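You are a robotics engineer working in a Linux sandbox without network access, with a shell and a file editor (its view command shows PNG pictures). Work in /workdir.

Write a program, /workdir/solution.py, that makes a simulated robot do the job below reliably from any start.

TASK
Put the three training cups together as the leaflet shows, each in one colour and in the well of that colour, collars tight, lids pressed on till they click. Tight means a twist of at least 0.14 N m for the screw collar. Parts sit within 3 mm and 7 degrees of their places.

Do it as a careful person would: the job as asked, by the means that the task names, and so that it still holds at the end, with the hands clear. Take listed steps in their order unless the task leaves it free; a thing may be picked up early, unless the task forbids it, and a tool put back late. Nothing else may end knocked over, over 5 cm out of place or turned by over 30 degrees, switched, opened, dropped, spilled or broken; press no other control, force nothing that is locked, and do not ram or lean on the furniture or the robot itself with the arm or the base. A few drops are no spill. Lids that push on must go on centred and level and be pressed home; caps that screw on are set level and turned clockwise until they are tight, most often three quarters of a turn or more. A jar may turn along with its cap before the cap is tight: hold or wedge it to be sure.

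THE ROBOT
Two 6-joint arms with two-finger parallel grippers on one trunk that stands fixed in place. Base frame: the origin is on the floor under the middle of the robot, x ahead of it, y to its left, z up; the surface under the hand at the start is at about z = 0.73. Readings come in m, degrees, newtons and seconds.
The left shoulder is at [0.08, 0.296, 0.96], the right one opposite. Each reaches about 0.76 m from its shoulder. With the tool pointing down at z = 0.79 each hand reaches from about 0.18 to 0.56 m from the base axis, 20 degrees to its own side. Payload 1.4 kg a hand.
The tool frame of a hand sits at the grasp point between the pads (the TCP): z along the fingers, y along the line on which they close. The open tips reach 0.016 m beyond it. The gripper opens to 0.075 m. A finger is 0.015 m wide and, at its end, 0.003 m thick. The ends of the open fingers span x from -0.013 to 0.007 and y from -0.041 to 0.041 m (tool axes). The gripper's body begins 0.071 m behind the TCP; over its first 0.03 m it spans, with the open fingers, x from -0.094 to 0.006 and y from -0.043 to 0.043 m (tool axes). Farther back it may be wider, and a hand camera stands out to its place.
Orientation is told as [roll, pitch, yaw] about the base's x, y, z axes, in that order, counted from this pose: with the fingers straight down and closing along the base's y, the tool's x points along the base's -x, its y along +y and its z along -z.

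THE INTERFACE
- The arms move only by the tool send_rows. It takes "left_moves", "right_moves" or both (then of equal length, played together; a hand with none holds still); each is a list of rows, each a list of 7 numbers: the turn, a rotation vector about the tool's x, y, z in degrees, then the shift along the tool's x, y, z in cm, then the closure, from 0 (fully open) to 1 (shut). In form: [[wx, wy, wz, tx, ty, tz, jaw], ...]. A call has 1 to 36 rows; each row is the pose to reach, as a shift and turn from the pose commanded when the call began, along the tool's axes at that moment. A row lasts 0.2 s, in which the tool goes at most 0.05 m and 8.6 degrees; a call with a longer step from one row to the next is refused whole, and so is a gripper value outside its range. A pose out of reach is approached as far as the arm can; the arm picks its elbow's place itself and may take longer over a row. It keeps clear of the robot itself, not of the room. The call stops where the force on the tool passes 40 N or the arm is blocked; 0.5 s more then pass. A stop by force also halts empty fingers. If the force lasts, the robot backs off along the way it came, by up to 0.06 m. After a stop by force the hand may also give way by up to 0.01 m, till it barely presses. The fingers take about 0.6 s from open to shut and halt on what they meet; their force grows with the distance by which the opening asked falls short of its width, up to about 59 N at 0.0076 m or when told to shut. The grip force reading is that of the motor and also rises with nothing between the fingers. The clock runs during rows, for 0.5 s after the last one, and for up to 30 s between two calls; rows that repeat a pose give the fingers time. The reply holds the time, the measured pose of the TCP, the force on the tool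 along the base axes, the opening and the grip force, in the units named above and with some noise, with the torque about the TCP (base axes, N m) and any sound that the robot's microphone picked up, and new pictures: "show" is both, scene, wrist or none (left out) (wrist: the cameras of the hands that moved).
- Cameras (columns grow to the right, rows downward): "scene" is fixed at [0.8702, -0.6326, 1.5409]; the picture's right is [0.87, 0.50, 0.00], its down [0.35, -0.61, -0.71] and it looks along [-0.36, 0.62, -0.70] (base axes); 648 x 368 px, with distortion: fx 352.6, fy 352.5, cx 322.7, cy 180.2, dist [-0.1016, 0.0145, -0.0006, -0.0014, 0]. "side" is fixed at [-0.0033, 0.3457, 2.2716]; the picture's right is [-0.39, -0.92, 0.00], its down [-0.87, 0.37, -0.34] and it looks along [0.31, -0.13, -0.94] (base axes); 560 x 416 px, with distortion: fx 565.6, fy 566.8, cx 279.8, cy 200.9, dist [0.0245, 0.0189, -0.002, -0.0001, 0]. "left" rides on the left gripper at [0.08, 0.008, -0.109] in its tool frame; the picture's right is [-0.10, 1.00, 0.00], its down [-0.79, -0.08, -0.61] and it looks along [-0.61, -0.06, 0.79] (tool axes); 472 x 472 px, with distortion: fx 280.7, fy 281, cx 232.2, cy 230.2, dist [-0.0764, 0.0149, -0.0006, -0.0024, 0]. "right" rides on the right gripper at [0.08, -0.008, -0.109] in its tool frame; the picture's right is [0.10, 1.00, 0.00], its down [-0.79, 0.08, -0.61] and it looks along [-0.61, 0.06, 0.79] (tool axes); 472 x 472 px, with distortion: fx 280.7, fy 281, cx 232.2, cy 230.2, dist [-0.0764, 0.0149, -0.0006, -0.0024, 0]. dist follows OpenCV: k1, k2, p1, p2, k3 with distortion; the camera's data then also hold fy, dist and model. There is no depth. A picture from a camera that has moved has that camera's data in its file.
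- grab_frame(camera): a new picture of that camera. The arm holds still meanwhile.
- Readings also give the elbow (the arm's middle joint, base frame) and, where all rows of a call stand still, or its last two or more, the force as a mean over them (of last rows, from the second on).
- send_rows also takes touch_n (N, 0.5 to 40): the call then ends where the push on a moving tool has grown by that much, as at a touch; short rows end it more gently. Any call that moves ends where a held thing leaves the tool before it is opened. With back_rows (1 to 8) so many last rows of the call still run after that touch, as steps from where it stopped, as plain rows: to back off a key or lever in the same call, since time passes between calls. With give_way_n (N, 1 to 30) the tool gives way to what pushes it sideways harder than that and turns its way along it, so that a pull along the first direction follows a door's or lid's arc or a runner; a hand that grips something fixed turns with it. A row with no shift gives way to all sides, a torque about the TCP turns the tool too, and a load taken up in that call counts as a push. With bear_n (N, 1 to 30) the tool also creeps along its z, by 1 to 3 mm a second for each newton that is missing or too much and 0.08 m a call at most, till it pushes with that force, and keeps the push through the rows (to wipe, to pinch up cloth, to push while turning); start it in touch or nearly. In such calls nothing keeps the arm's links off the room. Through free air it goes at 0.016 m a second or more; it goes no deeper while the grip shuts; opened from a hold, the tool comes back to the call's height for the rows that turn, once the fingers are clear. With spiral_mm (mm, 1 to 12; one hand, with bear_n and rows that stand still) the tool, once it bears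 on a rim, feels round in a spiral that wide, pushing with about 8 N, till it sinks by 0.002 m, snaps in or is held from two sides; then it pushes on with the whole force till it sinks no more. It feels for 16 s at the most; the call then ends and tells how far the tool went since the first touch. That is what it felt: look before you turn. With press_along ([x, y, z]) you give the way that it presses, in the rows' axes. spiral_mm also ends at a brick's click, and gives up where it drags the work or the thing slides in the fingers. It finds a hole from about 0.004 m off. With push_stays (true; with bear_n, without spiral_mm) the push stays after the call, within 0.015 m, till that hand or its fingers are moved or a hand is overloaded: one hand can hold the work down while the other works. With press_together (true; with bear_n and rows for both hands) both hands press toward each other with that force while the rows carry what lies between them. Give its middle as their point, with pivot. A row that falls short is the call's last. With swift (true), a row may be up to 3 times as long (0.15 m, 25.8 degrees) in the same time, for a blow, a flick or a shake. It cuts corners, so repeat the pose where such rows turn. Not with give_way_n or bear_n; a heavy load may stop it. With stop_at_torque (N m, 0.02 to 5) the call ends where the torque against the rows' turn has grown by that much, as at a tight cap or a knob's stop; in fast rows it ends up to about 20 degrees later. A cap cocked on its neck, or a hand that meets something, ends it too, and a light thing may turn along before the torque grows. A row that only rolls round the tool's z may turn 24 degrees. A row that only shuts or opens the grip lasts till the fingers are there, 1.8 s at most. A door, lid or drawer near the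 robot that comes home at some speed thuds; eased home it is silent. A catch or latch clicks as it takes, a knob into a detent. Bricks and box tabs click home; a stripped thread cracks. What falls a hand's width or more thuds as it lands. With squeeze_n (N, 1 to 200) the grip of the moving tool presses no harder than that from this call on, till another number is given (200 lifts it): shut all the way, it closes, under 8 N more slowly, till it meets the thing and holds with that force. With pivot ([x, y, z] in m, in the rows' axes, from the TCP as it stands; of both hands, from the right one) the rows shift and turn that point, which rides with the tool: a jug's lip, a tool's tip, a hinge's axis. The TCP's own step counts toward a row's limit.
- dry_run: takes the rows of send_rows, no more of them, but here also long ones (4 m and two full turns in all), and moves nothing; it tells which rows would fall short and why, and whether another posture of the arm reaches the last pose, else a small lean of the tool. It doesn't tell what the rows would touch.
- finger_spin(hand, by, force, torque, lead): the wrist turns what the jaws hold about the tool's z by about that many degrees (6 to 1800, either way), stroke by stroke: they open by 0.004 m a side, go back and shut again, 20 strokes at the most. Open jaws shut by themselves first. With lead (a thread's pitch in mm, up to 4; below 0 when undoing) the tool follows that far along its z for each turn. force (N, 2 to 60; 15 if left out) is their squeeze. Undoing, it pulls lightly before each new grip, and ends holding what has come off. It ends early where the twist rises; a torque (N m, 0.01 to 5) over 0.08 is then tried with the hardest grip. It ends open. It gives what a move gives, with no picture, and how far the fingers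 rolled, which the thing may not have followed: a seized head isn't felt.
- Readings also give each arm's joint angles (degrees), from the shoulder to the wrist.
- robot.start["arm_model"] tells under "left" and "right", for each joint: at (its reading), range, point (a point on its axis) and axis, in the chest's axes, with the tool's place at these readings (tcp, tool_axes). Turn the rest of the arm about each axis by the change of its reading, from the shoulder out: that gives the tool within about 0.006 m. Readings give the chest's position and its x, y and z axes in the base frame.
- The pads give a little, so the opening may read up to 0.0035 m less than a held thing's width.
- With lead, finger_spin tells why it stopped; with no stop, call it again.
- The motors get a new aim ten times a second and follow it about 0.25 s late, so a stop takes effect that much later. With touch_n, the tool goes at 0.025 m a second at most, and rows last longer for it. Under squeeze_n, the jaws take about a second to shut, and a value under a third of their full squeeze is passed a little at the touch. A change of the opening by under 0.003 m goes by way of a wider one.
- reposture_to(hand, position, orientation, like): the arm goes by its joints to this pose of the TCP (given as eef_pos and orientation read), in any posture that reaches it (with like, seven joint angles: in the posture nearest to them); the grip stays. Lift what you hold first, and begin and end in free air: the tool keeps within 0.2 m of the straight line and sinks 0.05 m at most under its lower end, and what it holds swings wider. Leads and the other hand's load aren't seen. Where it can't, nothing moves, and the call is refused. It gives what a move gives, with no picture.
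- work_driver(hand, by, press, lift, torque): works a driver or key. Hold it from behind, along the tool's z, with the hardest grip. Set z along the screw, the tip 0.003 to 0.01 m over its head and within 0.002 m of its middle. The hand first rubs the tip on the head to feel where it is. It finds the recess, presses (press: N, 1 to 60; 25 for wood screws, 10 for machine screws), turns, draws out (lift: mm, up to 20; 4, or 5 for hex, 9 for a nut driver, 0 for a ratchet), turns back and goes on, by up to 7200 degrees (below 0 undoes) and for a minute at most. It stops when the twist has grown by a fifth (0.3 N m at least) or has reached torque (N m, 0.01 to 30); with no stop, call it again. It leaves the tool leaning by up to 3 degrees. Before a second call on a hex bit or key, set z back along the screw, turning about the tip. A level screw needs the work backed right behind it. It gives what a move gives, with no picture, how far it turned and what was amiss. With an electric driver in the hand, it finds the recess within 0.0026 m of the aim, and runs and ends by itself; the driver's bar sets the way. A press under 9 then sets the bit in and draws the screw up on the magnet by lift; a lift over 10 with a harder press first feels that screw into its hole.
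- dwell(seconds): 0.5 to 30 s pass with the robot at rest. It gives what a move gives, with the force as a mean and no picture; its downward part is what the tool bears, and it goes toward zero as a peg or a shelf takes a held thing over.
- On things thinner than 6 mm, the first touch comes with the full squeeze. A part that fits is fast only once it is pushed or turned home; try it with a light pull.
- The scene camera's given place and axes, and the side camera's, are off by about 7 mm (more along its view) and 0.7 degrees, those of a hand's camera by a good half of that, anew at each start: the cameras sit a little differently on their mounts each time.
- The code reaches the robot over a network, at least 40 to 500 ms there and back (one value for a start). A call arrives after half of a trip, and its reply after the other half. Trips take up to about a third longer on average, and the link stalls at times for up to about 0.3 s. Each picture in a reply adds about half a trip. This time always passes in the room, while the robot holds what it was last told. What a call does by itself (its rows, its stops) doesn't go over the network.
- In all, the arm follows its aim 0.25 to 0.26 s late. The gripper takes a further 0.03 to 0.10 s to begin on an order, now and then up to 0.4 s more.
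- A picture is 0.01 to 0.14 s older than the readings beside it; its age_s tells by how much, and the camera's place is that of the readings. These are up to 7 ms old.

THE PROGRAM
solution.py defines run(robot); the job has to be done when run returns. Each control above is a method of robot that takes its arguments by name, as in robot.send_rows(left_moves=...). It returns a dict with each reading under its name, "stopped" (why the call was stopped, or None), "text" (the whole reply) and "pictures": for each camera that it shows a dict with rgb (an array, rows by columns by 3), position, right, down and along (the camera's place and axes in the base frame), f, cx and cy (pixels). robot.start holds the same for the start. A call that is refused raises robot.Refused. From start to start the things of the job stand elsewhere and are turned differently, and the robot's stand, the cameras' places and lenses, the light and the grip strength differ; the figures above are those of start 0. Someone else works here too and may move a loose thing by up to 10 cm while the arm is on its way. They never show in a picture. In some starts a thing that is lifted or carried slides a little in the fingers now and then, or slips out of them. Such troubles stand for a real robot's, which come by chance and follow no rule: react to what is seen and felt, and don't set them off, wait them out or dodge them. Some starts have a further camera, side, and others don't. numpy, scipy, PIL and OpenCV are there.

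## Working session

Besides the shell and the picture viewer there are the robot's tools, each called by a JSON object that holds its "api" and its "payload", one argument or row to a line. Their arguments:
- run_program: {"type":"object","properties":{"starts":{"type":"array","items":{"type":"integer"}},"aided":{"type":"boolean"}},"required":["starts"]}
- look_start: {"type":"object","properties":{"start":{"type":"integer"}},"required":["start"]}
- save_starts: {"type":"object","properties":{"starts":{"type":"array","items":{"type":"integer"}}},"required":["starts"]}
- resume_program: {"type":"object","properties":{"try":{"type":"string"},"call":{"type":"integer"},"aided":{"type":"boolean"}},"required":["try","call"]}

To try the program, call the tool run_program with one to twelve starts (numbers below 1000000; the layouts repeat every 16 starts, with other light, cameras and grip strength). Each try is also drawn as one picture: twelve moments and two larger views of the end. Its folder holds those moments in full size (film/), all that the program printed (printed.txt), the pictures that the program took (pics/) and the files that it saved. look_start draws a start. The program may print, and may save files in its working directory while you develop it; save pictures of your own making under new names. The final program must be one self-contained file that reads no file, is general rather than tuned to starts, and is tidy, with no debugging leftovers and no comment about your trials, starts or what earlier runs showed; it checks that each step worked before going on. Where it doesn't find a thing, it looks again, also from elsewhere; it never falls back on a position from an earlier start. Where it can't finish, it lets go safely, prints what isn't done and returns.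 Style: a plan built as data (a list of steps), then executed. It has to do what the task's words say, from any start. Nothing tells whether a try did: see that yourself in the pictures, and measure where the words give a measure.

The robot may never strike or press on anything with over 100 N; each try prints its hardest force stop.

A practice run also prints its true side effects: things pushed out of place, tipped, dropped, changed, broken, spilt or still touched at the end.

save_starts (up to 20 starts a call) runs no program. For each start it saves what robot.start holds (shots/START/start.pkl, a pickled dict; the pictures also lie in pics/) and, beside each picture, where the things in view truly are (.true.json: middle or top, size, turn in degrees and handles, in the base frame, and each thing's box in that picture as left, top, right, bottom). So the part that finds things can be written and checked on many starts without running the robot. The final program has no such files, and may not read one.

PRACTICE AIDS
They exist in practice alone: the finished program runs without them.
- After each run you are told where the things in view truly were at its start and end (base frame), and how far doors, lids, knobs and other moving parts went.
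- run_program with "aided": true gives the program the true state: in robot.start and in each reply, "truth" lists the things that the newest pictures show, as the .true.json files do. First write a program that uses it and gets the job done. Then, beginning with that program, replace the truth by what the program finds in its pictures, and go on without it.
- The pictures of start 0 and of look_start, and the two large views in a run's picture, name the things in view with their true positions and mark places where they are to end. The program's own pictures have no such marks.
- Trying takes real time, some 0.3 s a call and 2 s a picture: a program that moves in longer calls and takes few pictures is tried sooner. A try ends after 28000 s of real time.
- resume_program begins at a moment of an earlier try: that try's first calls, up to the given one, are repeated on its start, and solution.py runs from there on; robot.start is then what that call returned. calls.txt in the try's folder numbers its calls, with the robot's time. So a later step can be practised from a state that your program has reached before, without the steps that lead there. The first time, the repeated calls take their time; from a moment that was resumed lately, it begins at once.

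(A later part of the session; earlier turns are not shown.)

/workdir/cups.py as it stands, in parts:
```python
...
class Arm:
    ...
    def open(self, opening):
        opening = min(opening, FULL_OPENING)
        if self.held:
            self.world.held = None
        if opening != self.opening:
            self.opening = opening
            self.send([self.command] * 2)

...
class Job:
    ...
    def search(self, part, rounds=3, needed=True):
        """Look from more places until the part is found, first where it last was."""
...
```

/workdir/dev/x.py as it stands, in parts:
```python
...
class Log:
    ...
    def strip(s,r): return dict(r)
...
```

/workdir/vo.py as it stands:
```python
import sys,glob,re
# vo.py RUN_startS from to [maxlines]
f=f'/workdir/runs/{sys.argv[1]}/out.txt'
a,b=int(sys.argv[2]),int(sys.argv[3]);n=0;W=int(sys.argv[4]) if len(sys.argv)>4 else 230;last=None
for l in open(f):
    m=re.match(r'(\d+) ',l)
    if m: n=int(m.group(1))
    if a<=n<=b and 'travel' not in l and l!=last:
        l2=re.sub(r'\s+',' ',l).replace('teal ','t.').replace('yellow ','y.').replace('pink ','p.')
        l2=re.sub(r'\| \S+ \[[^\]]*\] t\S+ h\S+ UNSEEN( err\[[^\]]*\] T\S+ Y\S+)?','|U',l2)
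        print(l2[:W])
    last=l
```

```bash
cd /workdir && cat src/p3_vision.py
```

```text
# ---------------------------------------------------------------- pictures

# A finger's outline as the hand camera sees it (tool axes; y counts from the pad).
FINGER = np.array([(6, 23.7, -50), (5.8, 7.6, -10.7), (6.2, 2.5, 16), (5.5, 0, 16),
                   (-6.5, 0, 16), (-35.7, 0, -25), (-70, 0, -50)]) * MM
GRIPPER_BODY_ROW = 0.71
EDGE_NOISE = 0.6
BOARD_CHROMA = np.array([0.11, -0.19])
GLARE = 243

Outline = namedtuple("Outline", "pose points tangents outwards silhouette colours")
Edges = namedtuple("Edges", "points rays normals weights silhouette counted")
Match = namedtuple("Match", "pose quality count information pull middle")


def soft_step(x):
    return 1 / (1 + np.exp(-np.clip(x, -30, 30)))


def sample(image, places):
    places = places.astype(np.float32)
    return cv2.remap(image, places[..., 0], places[..., 1], cv2.INTER_LINEAR, borderMode=cv2.BORDER_REPLICATE)


def finger_outline(opening, sign):
    return (FINGER + (0, opening / 2, 0)) * (1, sign, 1)


def peak_offsets(strength, score, steps):
    """For each row: the sub-pixel place of its best scoring peak, and that peak's column."""
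    rows, best = np.arange(len(score)), score.argmax(1)
    before, top, after = (strength[rows, best + k] for k in range(3))
    bend = np.minimum(before - 2 * top + after, -1e-6)
    return steps[best] + 0.5 * np.clip(0.5 * (before - after) / bend, -0.5, 0.5), best


class View:
    """One picture of a hand camera, with the readings that belong to it."""

    def __init__(self, reply, side):
        picture = reply["pictures"][side]
        self.side, self.reading = side, tool_reading(reply, side)
        self.opening = reply[side + "_gripper_width"]
        self.rgb = np.asarray(picture["rgb"], np.float32)
        self.height, self.width = self.rgb.shape[:2]
        self.focal = picture["f"]
        self.matrix = np.array([[self.focal, 0, picture["cx"]],
                                [0, picture.get("fy", self.focal), picture["cy"]], [0, 0, 1]])
        self.distortion = np.array(picture.get("dist", np.zeros(5)), float)
        u, _, v = np.linalg.svd(np.c_[picture["right"], picture["down"], picture["along"]])
        self.stated_mount = inverse(self.reading) @ frame(u @ v, picture["position"])
        self.tool = self.camera = self.hidden = self.colours = None
        red, green, blue = cv2.split(np.log(cv2.GaussianBlur(self.rgb, (0, 0), 0.6) + 12))
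        self.chroma = cv2.merge([red - green, blue - green])

    def classify(self, board_chroma):
        """How teal, yellow, pink and white each pixel is; above zero means it has that colour."""
        red, blue = cv2.split(self.chroma + np.float32(BOARD_CHROMA - board_chroma))
        pink = red + 0.9 * blue
        self.colours = cv2.merge([np.minimum(-pink, 0.15 - red) - 0.27, -blue - 1.25 * np.maximum(red, 0) - 0.22,
                                  pink - 0.25, 2 * (0.085 - cv2.magnitude(red - 0.045, blue + 0.055))])

    def mask(self, colour):
        mask = (self.colours[..., colour] > 0) & (self.hidden == 0)
        if colour == WHITE:
            mask &= (self.rgb[..., 1] > 45) & (self.rgb[..., 0] < GLARE)
            mask = cv2.morphologyEx(mask.astype(np.uint8), cv2.MORPH_OPEN, np.ones((4, 4), np.uint8)) > 0
        return mask

    def pixels(self, points):
        """Pixel places of points in the camera's frame."""
        depth = np.maximum(points[:, 2], MM)
        x, y = np.clip(points[:, 0] / depth, -1.6, 1.6), np.clip(points[:, 1] / depth, -1.6, 1.6)
        k1, k2, p1, p2, k3 = self.distortion
        square = x * x + y * y
        gain = 1 + square * (k1 + square * (k2 + square * k3))
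        bent = np.stack([x * gain + 2 * p1 * x * y + p2 * (square + 2 * x * x),
                         y * gain + 2 * p2 * x * y + p1 * (square + 2 * y * y)], 1)
        return bent * np.diag(self.matrix)[:2] + self.matrix[:2, 2]

    def project(self, points):
        return self.pixels(carry(inverse(self.camera), points))

    def rays(self, pixels):
        """Points at depth 1 (x and y only) behind the pixels."""
        flat = np.asarray(pixels, float).reshape(-1, 1, 2)
        return cv2.undistortPointsIter(flat, self.matrix, self.distortion, None, None, (3, 12, 1e-6)).reshape(-1, 2)

    def on_level(self, pixel, level):
        """Where the pixel's ray meets a level; far away if it never does."""
        ray = self.camera[:3, :3] @ np.r_[self.rays(pixel)[0], 1]
        return self.camera[:3, 3] + ray * (level - self.camera[2, 3]) / min(ray[2], -0.01)

    def hide_gripper(self, mount):
        self.hidden = np.zeros((self.height, self.width), np.uint8)
        self.hidden[int(GRIPPER_BODY_ROW * self.height):] = 1
        for sign in (1, -1):
            corners = self.pixels(carry(inverse(mount), finger_outline(self.opening, sign)))
            cv2.fillPoly(self.hidden, [np.round(corners).astype(np.int32)], 1)
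        self.hidden = cv2.dilate(self.hidden, np.ones((5, 5), np.uint8))

    def shows(self, points):
        """Which points, in the camera's frame, lie in the picture and clear of the gripper."""
        pixels = self.pixels(points)
        shown = (points[:, 2] > 0.03) & (pixels > 3).all(1) & (pixels < (self.width - 4, self.height - 4)).all(1)
        shown[shown] = self.hidden[pixels[shown, 1].astype(int), pixels[shown, 0].astype(int)] == 0
        return shown

    def profiles(self, image, pixels, normals, steps):
        """Values of the image across each edge, averaged a little along it."""
        places = pixels[:, None] + steps[:, None] * normals[:, None]
        aside = (normals[:, ::-1] * (1, -1))[:, None]
        return (sample(image, places) + sample(image, places + aside) + sample(image, places - aside)) / 3

    def lines(self, pixels, normals):
        """Edge lines through the pixels, undistorted: their rays and their normals in pixels."""
        rays = self.rays(pixels)
        run = unit(self.rays(pixels + normals[:, ::-1] * (1, -1)) - rays)
        return rays, run[:, ::-1] * (-self.focal, self.focal)

    def outline(self, shape, colour, pose, others):
        """The part of the shape's outline that nothing hides."""
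        local = inverse(self.camera) @ pose
        eye = inverse(local)[:3, 3]
        outline = shape.outline(eye, colour)
        shown = self.shows(carry(local, outline[0]))
        point, tangent, normal, silhouette, tint = (column[shown] for column in outline)
        sight = unit(eye - point)
        out = unit(cross(tangent, sight))
        out *= np.sign((out * normal).sum(1))[:, None]
        seen = ~blocks(shape, point + 0.5 * MM * (out + sight) + 0.3 * MM * normal, sight)
        for other, other_colour, other_pose in others:
            into = inverse(other_pose) @ pose
            back = sight @ into[:3, :3].T
            for margin in (-MM, MM):
                seen[seen] = ~blocks(other, carry(into, (point + margin * out)[seen]), back[seen], np.linalg.norm(eye))
            if other_colour == colour:
                edge = seen & silhouette
                silhouette[edge] = ~blocks(other, carry(into, (point + MM * out)[edge]), -back[edge])
        if colour is not None:
            edge = seen & silhouette
            silhouette[edge] = ~blocks(shape, (point + 1.2 * MM * out)[edge], -sight[edge])
        return Outline(pose, *(column[seen] for column in (point, tangent, out, silhouette, tint)))

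    def edges(self, outline, pose, reach):
        """Picture edges within `reach` pixels of the outline, put at the pose."""
        _, point, tangent, out, silhouette, tint = outline
        if len(point) < 12:
            return None
        local = inverse(self.camera) @ pose
        pixels = self.pixels(carry(local, point))
        normals = unit(self.pixels(carry(local, point + 0.1 * MM * tangent)) - pixels)[:, ::-1] * (1, -1)
        normals *= np.sign((normals * (self.pixels(carry(local, point + 0.1 * MM * out)) - pixels)).sum(1))[:, None]
        steps = np.arange(-reach - 2, reach + 2.01, 0.5)
        colours = self.profiles(self.rgb, pixels, normals, steps)
        change = colours[:, 2:] - colours[:, :-2]
        change = np.linalg.norm(change - 0.45 * change.mean(2, keepdims=True), axis=2)
        strength = change[:, 2:-2] / 2 + (change[:, 1:-3] + change[:, 3:-1]) / 4
        rows = np.arange(len(point))
        member = sample(self.colours, pixels[:, None] + steps[:, None] * normals[:, None])[rows, :, tint]
        inner, outer = member[:, :-8], member[:, 8:]
        if tint[0] == WHITE:
            fitting = np.where(silhouette[:, None], np.clip(0.45 + 4 * (inner - outer), 0.05, 1), 0.7)
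            fitting *= soft_step((inner + 0.55) / 0.08)
        else:
            fitting = np.where(silhouette[:, None], np.clip(6 * (inner - outer), 0, 1) * soft_step((inner + 0.15) / 0.03),
                               soft_step(np.maximum(inner, outer) / 0.03))
            fitting[tint < 0] = 1
        middle = strength[:, 1:-1]
        fitting *= (middle >= strength[:, :-2]) & (middle > strength[:, 2:])
        steps = steps[4:-4]
        places, best = peak_offsets(strength, np.sqrt(middle) * fitting * np.exp(-0.5 * (steps / reach) ** 2), steps)
        top = middle[rows, best] ** 2
        weights = np.minimum(1.5 * fitting[rows, best], 1) * top / (top + 20)
        rays, normals = self.lines(pixels + places[:, None] * normals, normals)
        return Edges(point, rays, normals, weights, silhouette, np.where(silhouette, 1.0, 0.3))


def misfit(edges, pose, camera):
    """Pixel distances of the outline from its edges, and their slopes for a nudge of the pose."""
    arms = edges.points @ pose[:3, :3].T
    seen = carry(inverse(camera), arms + pose[:3, 3])
    rays = seen[:, :2] / seen[:, 2:]
    slope = np.c_[edges.normals, -(rays * edges.normals).sum(1)] / seen[:, 2:] @ camera[:3, :3].T
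    return ((rays - edges.rays) * edges.normals).sum(1), np.c_[slope, cross(arms, slope)]


def align(find_edges, pose, doubt, camera, reaches):
    """Move a pose, within its covariance `doubt`, until its outline lies on the picture's edges."""
    start, prior = pose, np.linalg.inv(doubt)
    for reach in reaches:
        edges = find_edges(pose, reach)
        if edges is None:
            return None
        for stage in range(4):
            error, slope = misfit(edges, pose, camera)
            width = 0.4 + reach / (2 + stage)
            weights = edges.weights * edges.counted / (EDGE_NOISE * (1 + (error / width) ** 2)) ** 2
            information, pull = slope.T @ (slope * weights[:, None]), -slope.T @ (weights * error)
            step = np.linalg.solve(information + prior, pull - prior @ offset(pose, start))
            pose, error, pull = nudge(pose, step), error + slope @ step, pull - information @ step
    found = edges.weights * np.exp(-0.5 * (error / 0.9) ** 2)
    return Match(pose, found @ edges.counted / edges.counted.sum(), edges.counted.sum(), information, pull,
                 carry(pose, edges.points).mean(0))


def match_shape(view, shape, colour, pose, doubt, others, reaches):
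    """Fit a shape to the picture; `others` are (shape, colour, pose) of what may hide it."""
    def sight(other, other_pose):
        ray = carry(other_pose, other.centre[None])[0] - view.camera[:3, 3]
        return unit(ray), math.asin(min(1.0, other.radius / np.linalg.norm(ray)))

    ray, size = sight(shape, pose)
    near = []
    for other in others:
        other_ray, other_size = sight(other[0], other[2])
        if ray @ other_ray > math.cos(size + other_size):
            near.append(other)
    outline = view.outline(shape, colour, pose, near)

    def find_edges(at, reach):
        nonlocal outline
        step = offset(at, outline.pose)
        if np.linalg.norm(step[:3]) > 4 * MM or np.linalg.norm(step[3:]) > 3 * DEG:
            outline = view.outline(shape, colour, at, near)
        return view.edges(outline, at, reach)

    return align(find_edges, pose, doubt, view.camera, reaches)


def find_mount(view):
    """The camera's true seat on its hand, from the outline of the fingers."""
    brightness = view.rgb.mean(2)
    points, tangents, signs = [], [], []
    for sign in (1, -1):
        corners = finger_outline(view.opening, sign)[:-1]
        for a, b in zip(corners, corners[1:]):
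            for point in along(a, b, 2.5 * MM):
                points.append(point)
                tangents.append(unit(b - a))
                signs.append(sign)
    points, tangents, signs = np.array(points), np.array(tangents), np.array(signs)

    def find_edges(tool, reach):
        pixels = view.pixels(carry(tool, points))
        normals = unit(view.pixels(carry(tool, points + 0.1 * MM * tangents)) - pixels)[:, ::-1] * (-1, 1)
        normals *= signs[:, None]
        steps = np.arange(-reach - 1, reach + 1.01, 0.5)
        values = view.profiles(brightness, pixels, normals, steps)
        rise = values[:, 2:] - values[:, :-2]
        middle, steps = rise[:, 1:-1], steps[2:-2]
        score = middle / (values[:, 2:-2] + 10) * (middle >= rise[:, 2:]) * (middle >= rise[:, :-2])
        places, best = peak_offsets(rise, score * np.exp(-0.5 * (steps / reach) ** 2), steps)
        top = np.maximum(middle[np.arange(len(best)), best], 0) ** 2
        rays, normals = view.lines(pixels + places[:, None] * normals, normals)
        return Edges(points, rays, normals, top / (top + 36), signs > 0, np.ones(len(points)))

    tool = inverse(view.stated_mount)
    about = lever(tool[:3, 3])
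    doubt = about @ spread(3 * MM, 4 * MM, 0.25 * DEG, 0.25 * DEG) @ about.T
    match = align(find_edges, tool, doubt, np.eye(4), (20, 16, 12, 8, 6, 4, 3, 3))
    return inverse(match.pose), match.quality


def steady_mount(views):
    """The camera's seat as the clearer of several pictures have it."""
    found = sorted(map(find_mount, views), key=lambda entry: -entry[1])
    mounts = [mount for mount, quality in found if quality > 0.75 * found[0][1]]
    return nudge(mounts[0], np.median([offset(mount, mounts[0]) for mount in mounts], 0))


def stamp(view, shape, pose, corner, size, scale):
    """The shape's silhouette on a grid of `size` cells of `scale` pixels that begins at `corner`."""
    cells = np.clip((view.project(carry(pose, shape.cloud)) - corner) / scale + 0.5, 0, size - 1).astype(int)
    image = np.zeros((size, size), np.float32)
    image[cells[:, 1], cells[:, 0]] = 1
    image = cv2.morphologyEx(image, cv2.MORPH_CLOSE, np.ones((3, 3), np.uint8))
    return image * cv2.blur(image, (3, 3)) ** 1.5


def blobs(mask, least):
    """Middles and areas of the mask's patches, largest first."""
    joined = cv2.dilate(mask.astype(np.uint8), np.ones((3, 3), np.uint8))
    _, _, stats, middles = cv2.connectedComponentsWithStats(joined)
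    areas = stats[:, cv2.CC_STAT_AREA]
    return [(middles[i], areas[i]) for i in np.argsort(-areas) if i > 0 and areas[i] >= least]


def likely_poses(view, pixel, mask, unknown, kinds, support):
    """(overlap, kind, pose) for each way a part may lie on the patch at `pixel`, at the support's height."""
    size, slack = 64, 11
    middle = view.on_level(pixel, support + 0.025)
    scale = 2.8 * MM * view.focal / carry(inverse(view.camera), middle[None])[0, 2]
    corner = pixel - scale * size / 2
    ticks = np.roll(np.arange(size), slack) * scale
    places = np.stack(np.meshgrid(ticks + corner[0], ticks + corner[1]), -1).astype(np.float32)
    patch = cv2.remap(mask.astype(np.float32), places, None, cv2.INTER_LINEAR)
    known = np.maximum(patch, 1 - cv2.remap(unknown.astype(np.float32), places, None, cv2.INTER_LINEAR, borderValue=1))
    patch, known = fft.rfft2(patch), fft.rfft2(known)
    guesses = []
    for kind in kinds:
        shape = SHAPES[kind]
        for tilt, count, span, usual in LIES[kind]:
            pose = resting(kind, tilt * DEG, 0, support)
            level = carry(pose, shape.centre[None])[0, 2]
            poses = [spin(heading) @ pose for heading in np.arange(count) * span * DEG / count]
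            place = shift(*view.on_level(pixel, level)[:2])
            stamps = np.array([stamp(view, shape, place @ pose, corner, size, scale) for pose in poses])
            halos = np.array([cv2.dilate(np.sign(image), np.ones((9, 9), np.uint8)) for image in stamps])
            inner, outer = fft.rfft2(stamps).conj(), fft.rfft2(halos).conj()
            common, visible, around = (fft.irfft2(product)[:, :2 * slack + 1, :2 * slack + 1]
                                       for product in (patch * inner, known * inner, patch * outer))
            unseen = stamps.sum((1, 2), keepdims=True) - visible
            overlap = common / (visible + around - common + 0.25 * unseen + 5)
            for i in np.argsort(-overlap.max((1, 2)))[:2]:
                _, score, _, cell = cv2.minMaxLoc(overlap[i].copy())
                place = view.on_level(pixel + (np.array(cell) - slack) * scale, level)
                guesses.append((score * (1 if usual else 0.85), kind, shift(*place[:2]) @ poses[i]))
    return guesses
```

View /workdir/v/a.png

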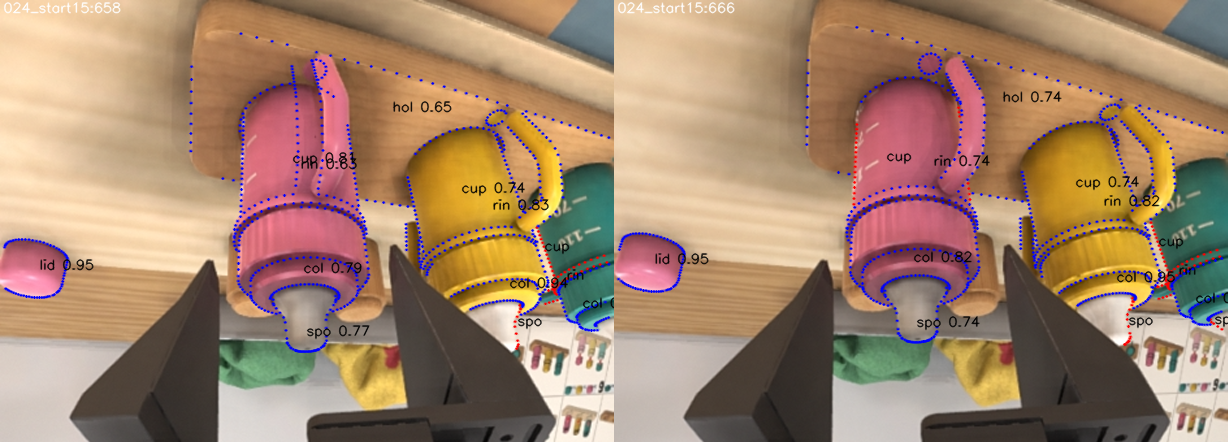

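```bash
cd /workdir && python3 vo.py 024_start8 124 240 215 | grep -E "plan|placing|let go|PRINT|look" | awk '/let go/{p=1;next} /look/{if(p)print; p=0; next} {print}' | cut -c1-215; echo; python3 vo.py 024_start7 160 190 200 | grep -vE "^\S+ \S+ creep \[" 
```

```text
124 341s plan t y.ring [691.8 239.6 757.6] t78.1 h5 q0.89/84 err[3.9 7.3 1.6] T76 Y3.0 l [669.6 187.0 759.2] q[ 26 100 15] d0.495 lean37 b115 w8 c18.7 -> [341.1 250.9 755.3] 
135 390s placing None 
135 390s PRINT put aside y.ring 
135 390s placing l [280.3 -174.8 751.5] q[-19 68 -18] d0.363 lean50 
142 408s look l | y.ring [328.9 -198.2 756.2] t64.3 h-91 q0.83/203 err[4.2 4.8 0.6] T65 Y-91.0 |U 
142 408s plan t y.ring [328.9 -198.2 756.2] t64.3 h-91 q0.83/203 err[4.2 4.8 0.6] T65 Y-91.0 r [277.6 -182.2 753.8] q[ -8 78 -66] d0.164 lean23 b45 w8 c9.7 -> [330.0 -180.0 782.9] 
150 441s placing r [281.7 -164.5 768.3] q[ 66 116 -32] d0.391 lean47 
156 454s look r ~y.ring | y.ring [323.9 -213.5 755.9] t63.8 h-101 q0.85/158 err[3.4 3.1 0.1] T65 Y-102.0 |U 
156 454s plan t y.ring [323.9 -213.5 755.9] t63.8 h-101 q0.85/158 err[3.4 3.1 0.1] T65 Y-102.0 r [276.4 -188.5 752.4] q[-12 84 -55] d0.157 lean23 b45 w8 c9.9 -> [330.0 -180.0 782.9] 
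162 474s placing r [281.8 -163.6 769.3] q[ 66 116 -33] d0.388 lean46 
168 486s look r ~y.ring | y.ring [321.0 -219.0 756.5] t63.7 h-102 q0.85/158 err[3.6 2.5 0.6] T65 Y-103.0 |U 
168 486s plan t y.ring [321.0 -219.0 756.5] t63.7 h-102 q0.85/158 err[3.6 2.5 0.6] T65 Y-103.0 r [273.7 -193.8 753.1] q[-12 83 -56] d0.154 lean23 b45 w8 c9.8 -> [330.0 -180.0 782.9] 
175 509s placing r [282.1 -164.0 769.6] q[ 67 116 -33] d0.392 lean46 
181 521s look r ~y.ring | y.ring [321.4 -215.4 756.1] t63.8 h-102 q0.85/158 err[3.0 2.1 0.3] T65 Y-103.0 |U 
181 521s plan t y.ring [321.4 -215.4 756.1] t63.8 h-102 q0.85/158 err[3.0 2.1 0.3] T65 Y-103.0 r [274.1 -190.2 752.8] q[-12 84 -55] d0.155 lean23 b45 w8 c9.9 -> [330.0 -180.0 782.9] 
188 544s placing r [281.8 -163.8 768.6] q[ 65 116 -32] d0.388 lean46 
194 556s look r ~y.ring | y.ring [322.4 -215.0 755.8] t63.9 h-101 q0.87/158 err[4.0 2.5 -0.0] T65 Y-103.0 |U 
194 556s plan t y.ring [322.4 -215.0 755.8] t63.9 h-101 q0.87/158 err[4.0 2.5 -0.0] T65 Y-103.0 r [275.0 -189.9 752.2] q[-13 84 -55] d0.155 lean23 b45 w8 c10.0 -> [330.0 -180.0 782.9] 
201 577s placing r [281.7 -163.8 768.7] q[ 64 116 -33] d0.385 lean45 
207 589s look r ~y.ring | y.ring [322.5 -213.9 756.1] t64.0 h-102 q0.85/158 err[4.2 2.6 0.4] T65 Y-103.0 |U 
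207 589s plan t y.ring [322.5 -213.9 756.1] t64.0 h-102 q0.85/158 err[4.2 2.6 0.4] T65 Y-103.0 r [275.2 -188.6 752.8] q[-12 84 -55] d0.156 lean23 b45 w8 c9.9 -> [330.0 -180.0 782.9] 
214 612s placing r [281.9 -164.3 769.0] q[ 66 116 -33] d0.389 lean46 
220 625s look r ~y.ring | y.ring [322.6 -214.1 755.7] t63.9 h-102 q0.86/158 err[3.3 2.5 -0.1] T65 Y-103.0 |U 
220 625s plan t y.ring [322.6 -214.1 755.7] t63.9 h-102 q0.86/158 err[3.3 2.5 -0.1] T65 Y-103.0 r [275.3 -188.8 752.1] q[-13 84 -55] d0.155 lean23 b45 w8 c10.1 -> [330.0 -180.0 782.9] 
227 647s placing r [281.9 -164.3 769.2] q[ 66 116 -33] d0.389 lean46 
233 660s look r ~y.ring | y.ring [321.0 -217.7 755.6] t64.0 h-102 q0.86/158 err[3.6 2.8 -0.1] T65 Y-103.0 |U 
233 660s PRINT put the ring on the y.cup: the y.ring does not come to sit 
235 663s plan t y.ring [321.0 -217.7 755.6] t64.0 h-102 q0.86/158 err[3.6 2.8 -0.1] T65 Y-103.0 r [273.6 -192.5 752.2] q[-13 84 -55] d0.152 lean23 b45 w8 c10.0 -> [330.0 -180.0 782.9] 

161 433s look r | spout [453.5 135.4 840.7] t0.2 h15 q0.80/109 err[-1.6 0.4 0.7] T0 Y-126.0 | t.cup [453.8 135.8 748.4] t0.3 h-16 q0.84/39 err[-1.2 1.1 0.4] T0 Y-33.0 
161 433s ===== 9 put a spout on the y.cup real 520 cpu 47 
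161 433s plan t spout [356.6 -224.9 730.1] t0.1 h3 UNSEEN err[-1.4 -0.9 0.1] T0 Y-168.0 r [351.6 -226.4 769.6] q[-4 88 -4] d0.224 lean25 b25 w16 c0.0 -> False 
164 439s look r +t.lid | spout [356.6 -224.9 730.0] t0.1 h3 q0.79/132 err[-1.4 -0.9 -0.0] T0 Y-168.0 |U 
166 447s closed 15.7 
168 450s look r | spout [357.3 -226.2 760.0] t3.1 h2 q0.81/110 err[-1.7 -0.4 -0.0] T3 Y-168.0 |U grip [-0.9 0.1 1.0] [0.1 -2.8 0.7] w14.8 
168 450s placing r [451.9 37.7 882.4] q[51 88 -5] d0.476 lean22 
170 456s look r | spout [458.3 40.9 880.9] t13.1 h31 q0.78/107 err[-2.2 -0.4 0.4] T13 Y-143.0 | y.cup [454.8 39.6 748.4] t0.1 h-30 q0.86/88 err[-1.2 -0.3 0.4] T0 Y73.0 grip [-1.5 0.0 1.2] [-0.3 -4.2 -
172 460s look r | spout [454.2 44.2 860.5] t12.5 h32 q0.87/108 err[-2.0 0.1 1.0] T12 Y-143.0 | y.cup [454.8 39.6 748.4] t0.1 h-30 q0.83/67 err[-1.2 -0.4 0.4] T0 Y73.0 grip [-1.7 0.0 1.3] [-0.8 -4.8 -1
173 467s creep pace free [-2.5 -0.9 -7.1] [-0.6 1.0 -0.2] F [-3.8, -3.7, -1.2] 
176 474s look r | spout [452.8 41.9 855.6] t11.7 h31 q0.87/107 err[-2.0 -1.0 1.2] T11 Y-144.0 | y.cup [454.7 39.5 748.4] t0.1 h-30 q0.82/62 err[-1.2 -0.5 0.4] T0 Y73.0 grip [-1.4 0.0 1.2] [-0.9 -4.6 -
177 481s creep pace free [-3.3 -1.7 -6.7] [-0.7 1.2 -0.0] F [-1.8, -0.9, 1.0] 
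180 488s look r | spout [455.6 42.2 856.9] t12.0 h31 q0.87/106 err[-1.3 -0.8 0.5] T11 Y-144.0 | y.cup [454.8 39.7 748.4] t0.1 h-30 q0.82/62 err[-1.1 -0.3 0.4] T0 Y73.0 grip [-1.6 -0.0 1.2] [-0.8 -4.9 
181 495s creep pace free [-1.1 -1.4 -6.9] [-0.5 0.8 0.1] F [-1.5, -1.2, -0.8] 
184 502s look r | spout [455.1 42.4 856.4] t11.8 h30 q0.87/106 err[-1.9 -0.5 1.0] T11 Y-145.0 | y.cup [454.9 39.7 748.4] t0.1 h-30 q0.81/61 err[-1.0 -0.3 0.4] T0 Y74.0 grip [-1.6 -0.1 1.2] [-0.5 -4.9 
185 509s creep pace free [-2.7 -0.6 -6.9] [-0.4 0.7 0.1] F [1.6, 1.6, 1.7] 
186 512s PRINT put a spout on the y.cup: the spout would not go on 
187 514s PRINT put aside spout 
187 514s placing r [309.0 28.6 772.4] q[17 88 -6] d0.355 lean20 
189 519s look r | spout [313.8 34.2 759.3] t1.9 h44 q0.85/105 err[-0.6 -0.2 0.3] T2 Y-129.0 |U grip [-2.1 -0.1 1.4] [-0.5 -5.7 -1.2] w14.9 
190 522s creep free [0.1 -1.3 -3.6] [-0.3 0.1 0.1] F [-1.6, -0.1, 0.2] 
190 522s let go 
```

```bash
cd /workdir && python3 - <<'EOF'
import re,glob,collections
C=collections.defaultdict(list)
for f in sorted(glob.glob('runs/024_*/out.txt')):
    kind=None;cur=[]
    for l in open(f):
        m=re.search(r' plan . (?:\w+ )?(cup|ring|spout|collar|lid) ',l)
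        if m: kind=m[1];cur=[];dest=l.strip().split('-> ')[1]
        m=re.search(r'creep pace free \[(\S+) (\S+) (\S+)\]',l)
        if m and float(m[3])<-4: cur.append((float(m[1]),float(m[2])))
        if ('let go' in l or 'would not' in l) and kind and dest=='False':
            C[kind].append(len(cur))
            if cur: print(f[9:-8],l.split()[0],kind,cur)
            kind=None
for k in C: print(k,collections.Counter(C[k]))
print()
for f in sorted(glob.glob('runs/024_*/out.txt')):
    st=0
    for l in open(f):
        if ' plan ' in l: st=1 if re.search(r'ring .*-> \[\S+ \S+ 7[89]\d',l) else 0;ln=re.search(r'b\d+ w\d+',l)[0]
        if st and 'placing' in l: pl=l.split('placing')[1].strip()
        if st==1 and 'let go' in l: st=2
        elif st==2 and 'look' in l: print(f[9:-8],l.split()[0],ln,pl,re.findall(r'ring \[.*? (T\d+)',l));st=0
EOF
```

```text
start1 364 spout [(-1.7, -0.7)]
start1 386 collar [(-1.5, -1.3)]
start11 163 spout [(-2.6, -1.9)]
start13 226 spout [(-3.1, -3.1)]
start13 506 collar [(-3.7, -3.9)]
start14 271 spout [(-3.2, -1.3)]
start15 200 ring [(-0.6, -0.2)]
start4 200 spout [(-0.4, -0.3)]
start7 186 spout [(-2.5, -0.9), (-3.3, -1.7), (-1.1, -1.4), (-2.7, -0.6)]
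start8 326 spout [(-3.8, -1.8), (-1.6, -1.0), (-1.7, -2.1)]
start8 477 collar [(-2.7, -3.2), (-4.4, -3.3), (-2.2, -2.5)]
cup Counter({0: 36})
ring Counter({0: 42, 1: 1})
spout Counter({0: 31, 1: 5, 4: 1, 3: 1})
collar Counter({0: 37, 1: 2, 3: 1})
lid Counter({0: 39})

start1 37 b45 w56 r [307.5 -4.3 787.0] q[-32  84  -7] d0.222 lean47 ['T65']
start1 160 b90 w4 r [338.0 301.8 784.8] q[-69  50 -89] d0.446 lean91 ['T0']
start1 196 b90 w4 r [299.1 6.2 784.1] q[-13  64  95] d0.255 lean37 ['T65']
start1 209 b90 w4 r [312.3 305.1 784.9] q[-67  67  90] d0.453 lean91 ['T0']
start10 55 b50 w8 l [312.3 -120.0 754.2] q[38 78  3] d0.457 lean18 ['T65']
start10 203 b45 w8 l [386.5 83.8 768.8] q[ 69 128 -49] d0.457 lean45 ['T0']
start12 39 b45 w56 l [288.9 183.8 786.8] q[ -8  54 -53] d0.161 lean43 ['T65']
start12 123 b90 w4 r [341.5 295.2 783.2] q[-15  83 -35] d0.451 lean59 ['T65']
start13 41 b50 w8 l [261.1 221.7 767.2] q[ 57 121 -29] d0.342 lean50 ['T65']
start13 114 b45 w8 r [309.2 -46.8 751.5] q[ 6 84 21] d0.297 lean20 ['T65']
start14 39 b55 w8 r [346.0 -149.6 768.9] q[-45  46 -37] d0.171 lean58 ['T65']
start14 134 b45 w8 r [366.6 -41.1 768.4] q[ 39 136 -75] d0.393 lean47 ['T0']
start14 170 b45 w8 l [389.9 -58.2 753.9] q[35 77 -3] d0.449 lean20 ['T65']
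start14 201 b90 w4 l [315.6 -193.5 784.9] q[-70  27  89] d0.437 lean90 ['T21']
start15 37 b45 w56 r [347.7 266.3 788.0] q[12 94  4] d0.477 lean45 ['T65']
start15 131 b90 w4 l [356.9 189.4 784.1] q[-29  93 -41] d0.169 lean40 ['T65']
start4 132 b90 w4 l [314.1 -333.4 784.7] q[-65  56 -90] d0.460 lean90 ['T0']
start8 156 b45 w8 r [281.7 -164.5 768.3] q[ 66 116 -32] d0.391 lean47 ['T65']
start8 168 b45 w8 r [281.8 -163.6 769.3] q[ 66 116 -33] d0.388 lean46 ['T65']
start8 181 b45 w8 r [282.1 -164.0 769.6] q[ 67 116 -33] d0.392 lean46 ['T65']
start8 194 b45 w8 r [281.8 -163.8 768.6] q[ 65 116 -32] d0.388 lean46 ['T65']
start8 207 b45 w8 r [281.7 -163.8 768.7] q[ 64 116 -33] d0.385 lean45 ['T65']
start8 220 b45 w8 r [281.9 -164.3 769.0] q[ 66 116 -33] d0.389 lean46 ['T65']
start8 233 b45 w8 r [281.9 -164.3 769.2] q[ 66 116 -33] d0.389 lean46 ['T65']
start8 248 b45 w8 r [281.4 -163.0 768.6] q[ 65 117 -32] d0.386 lean45 ['T0']
```

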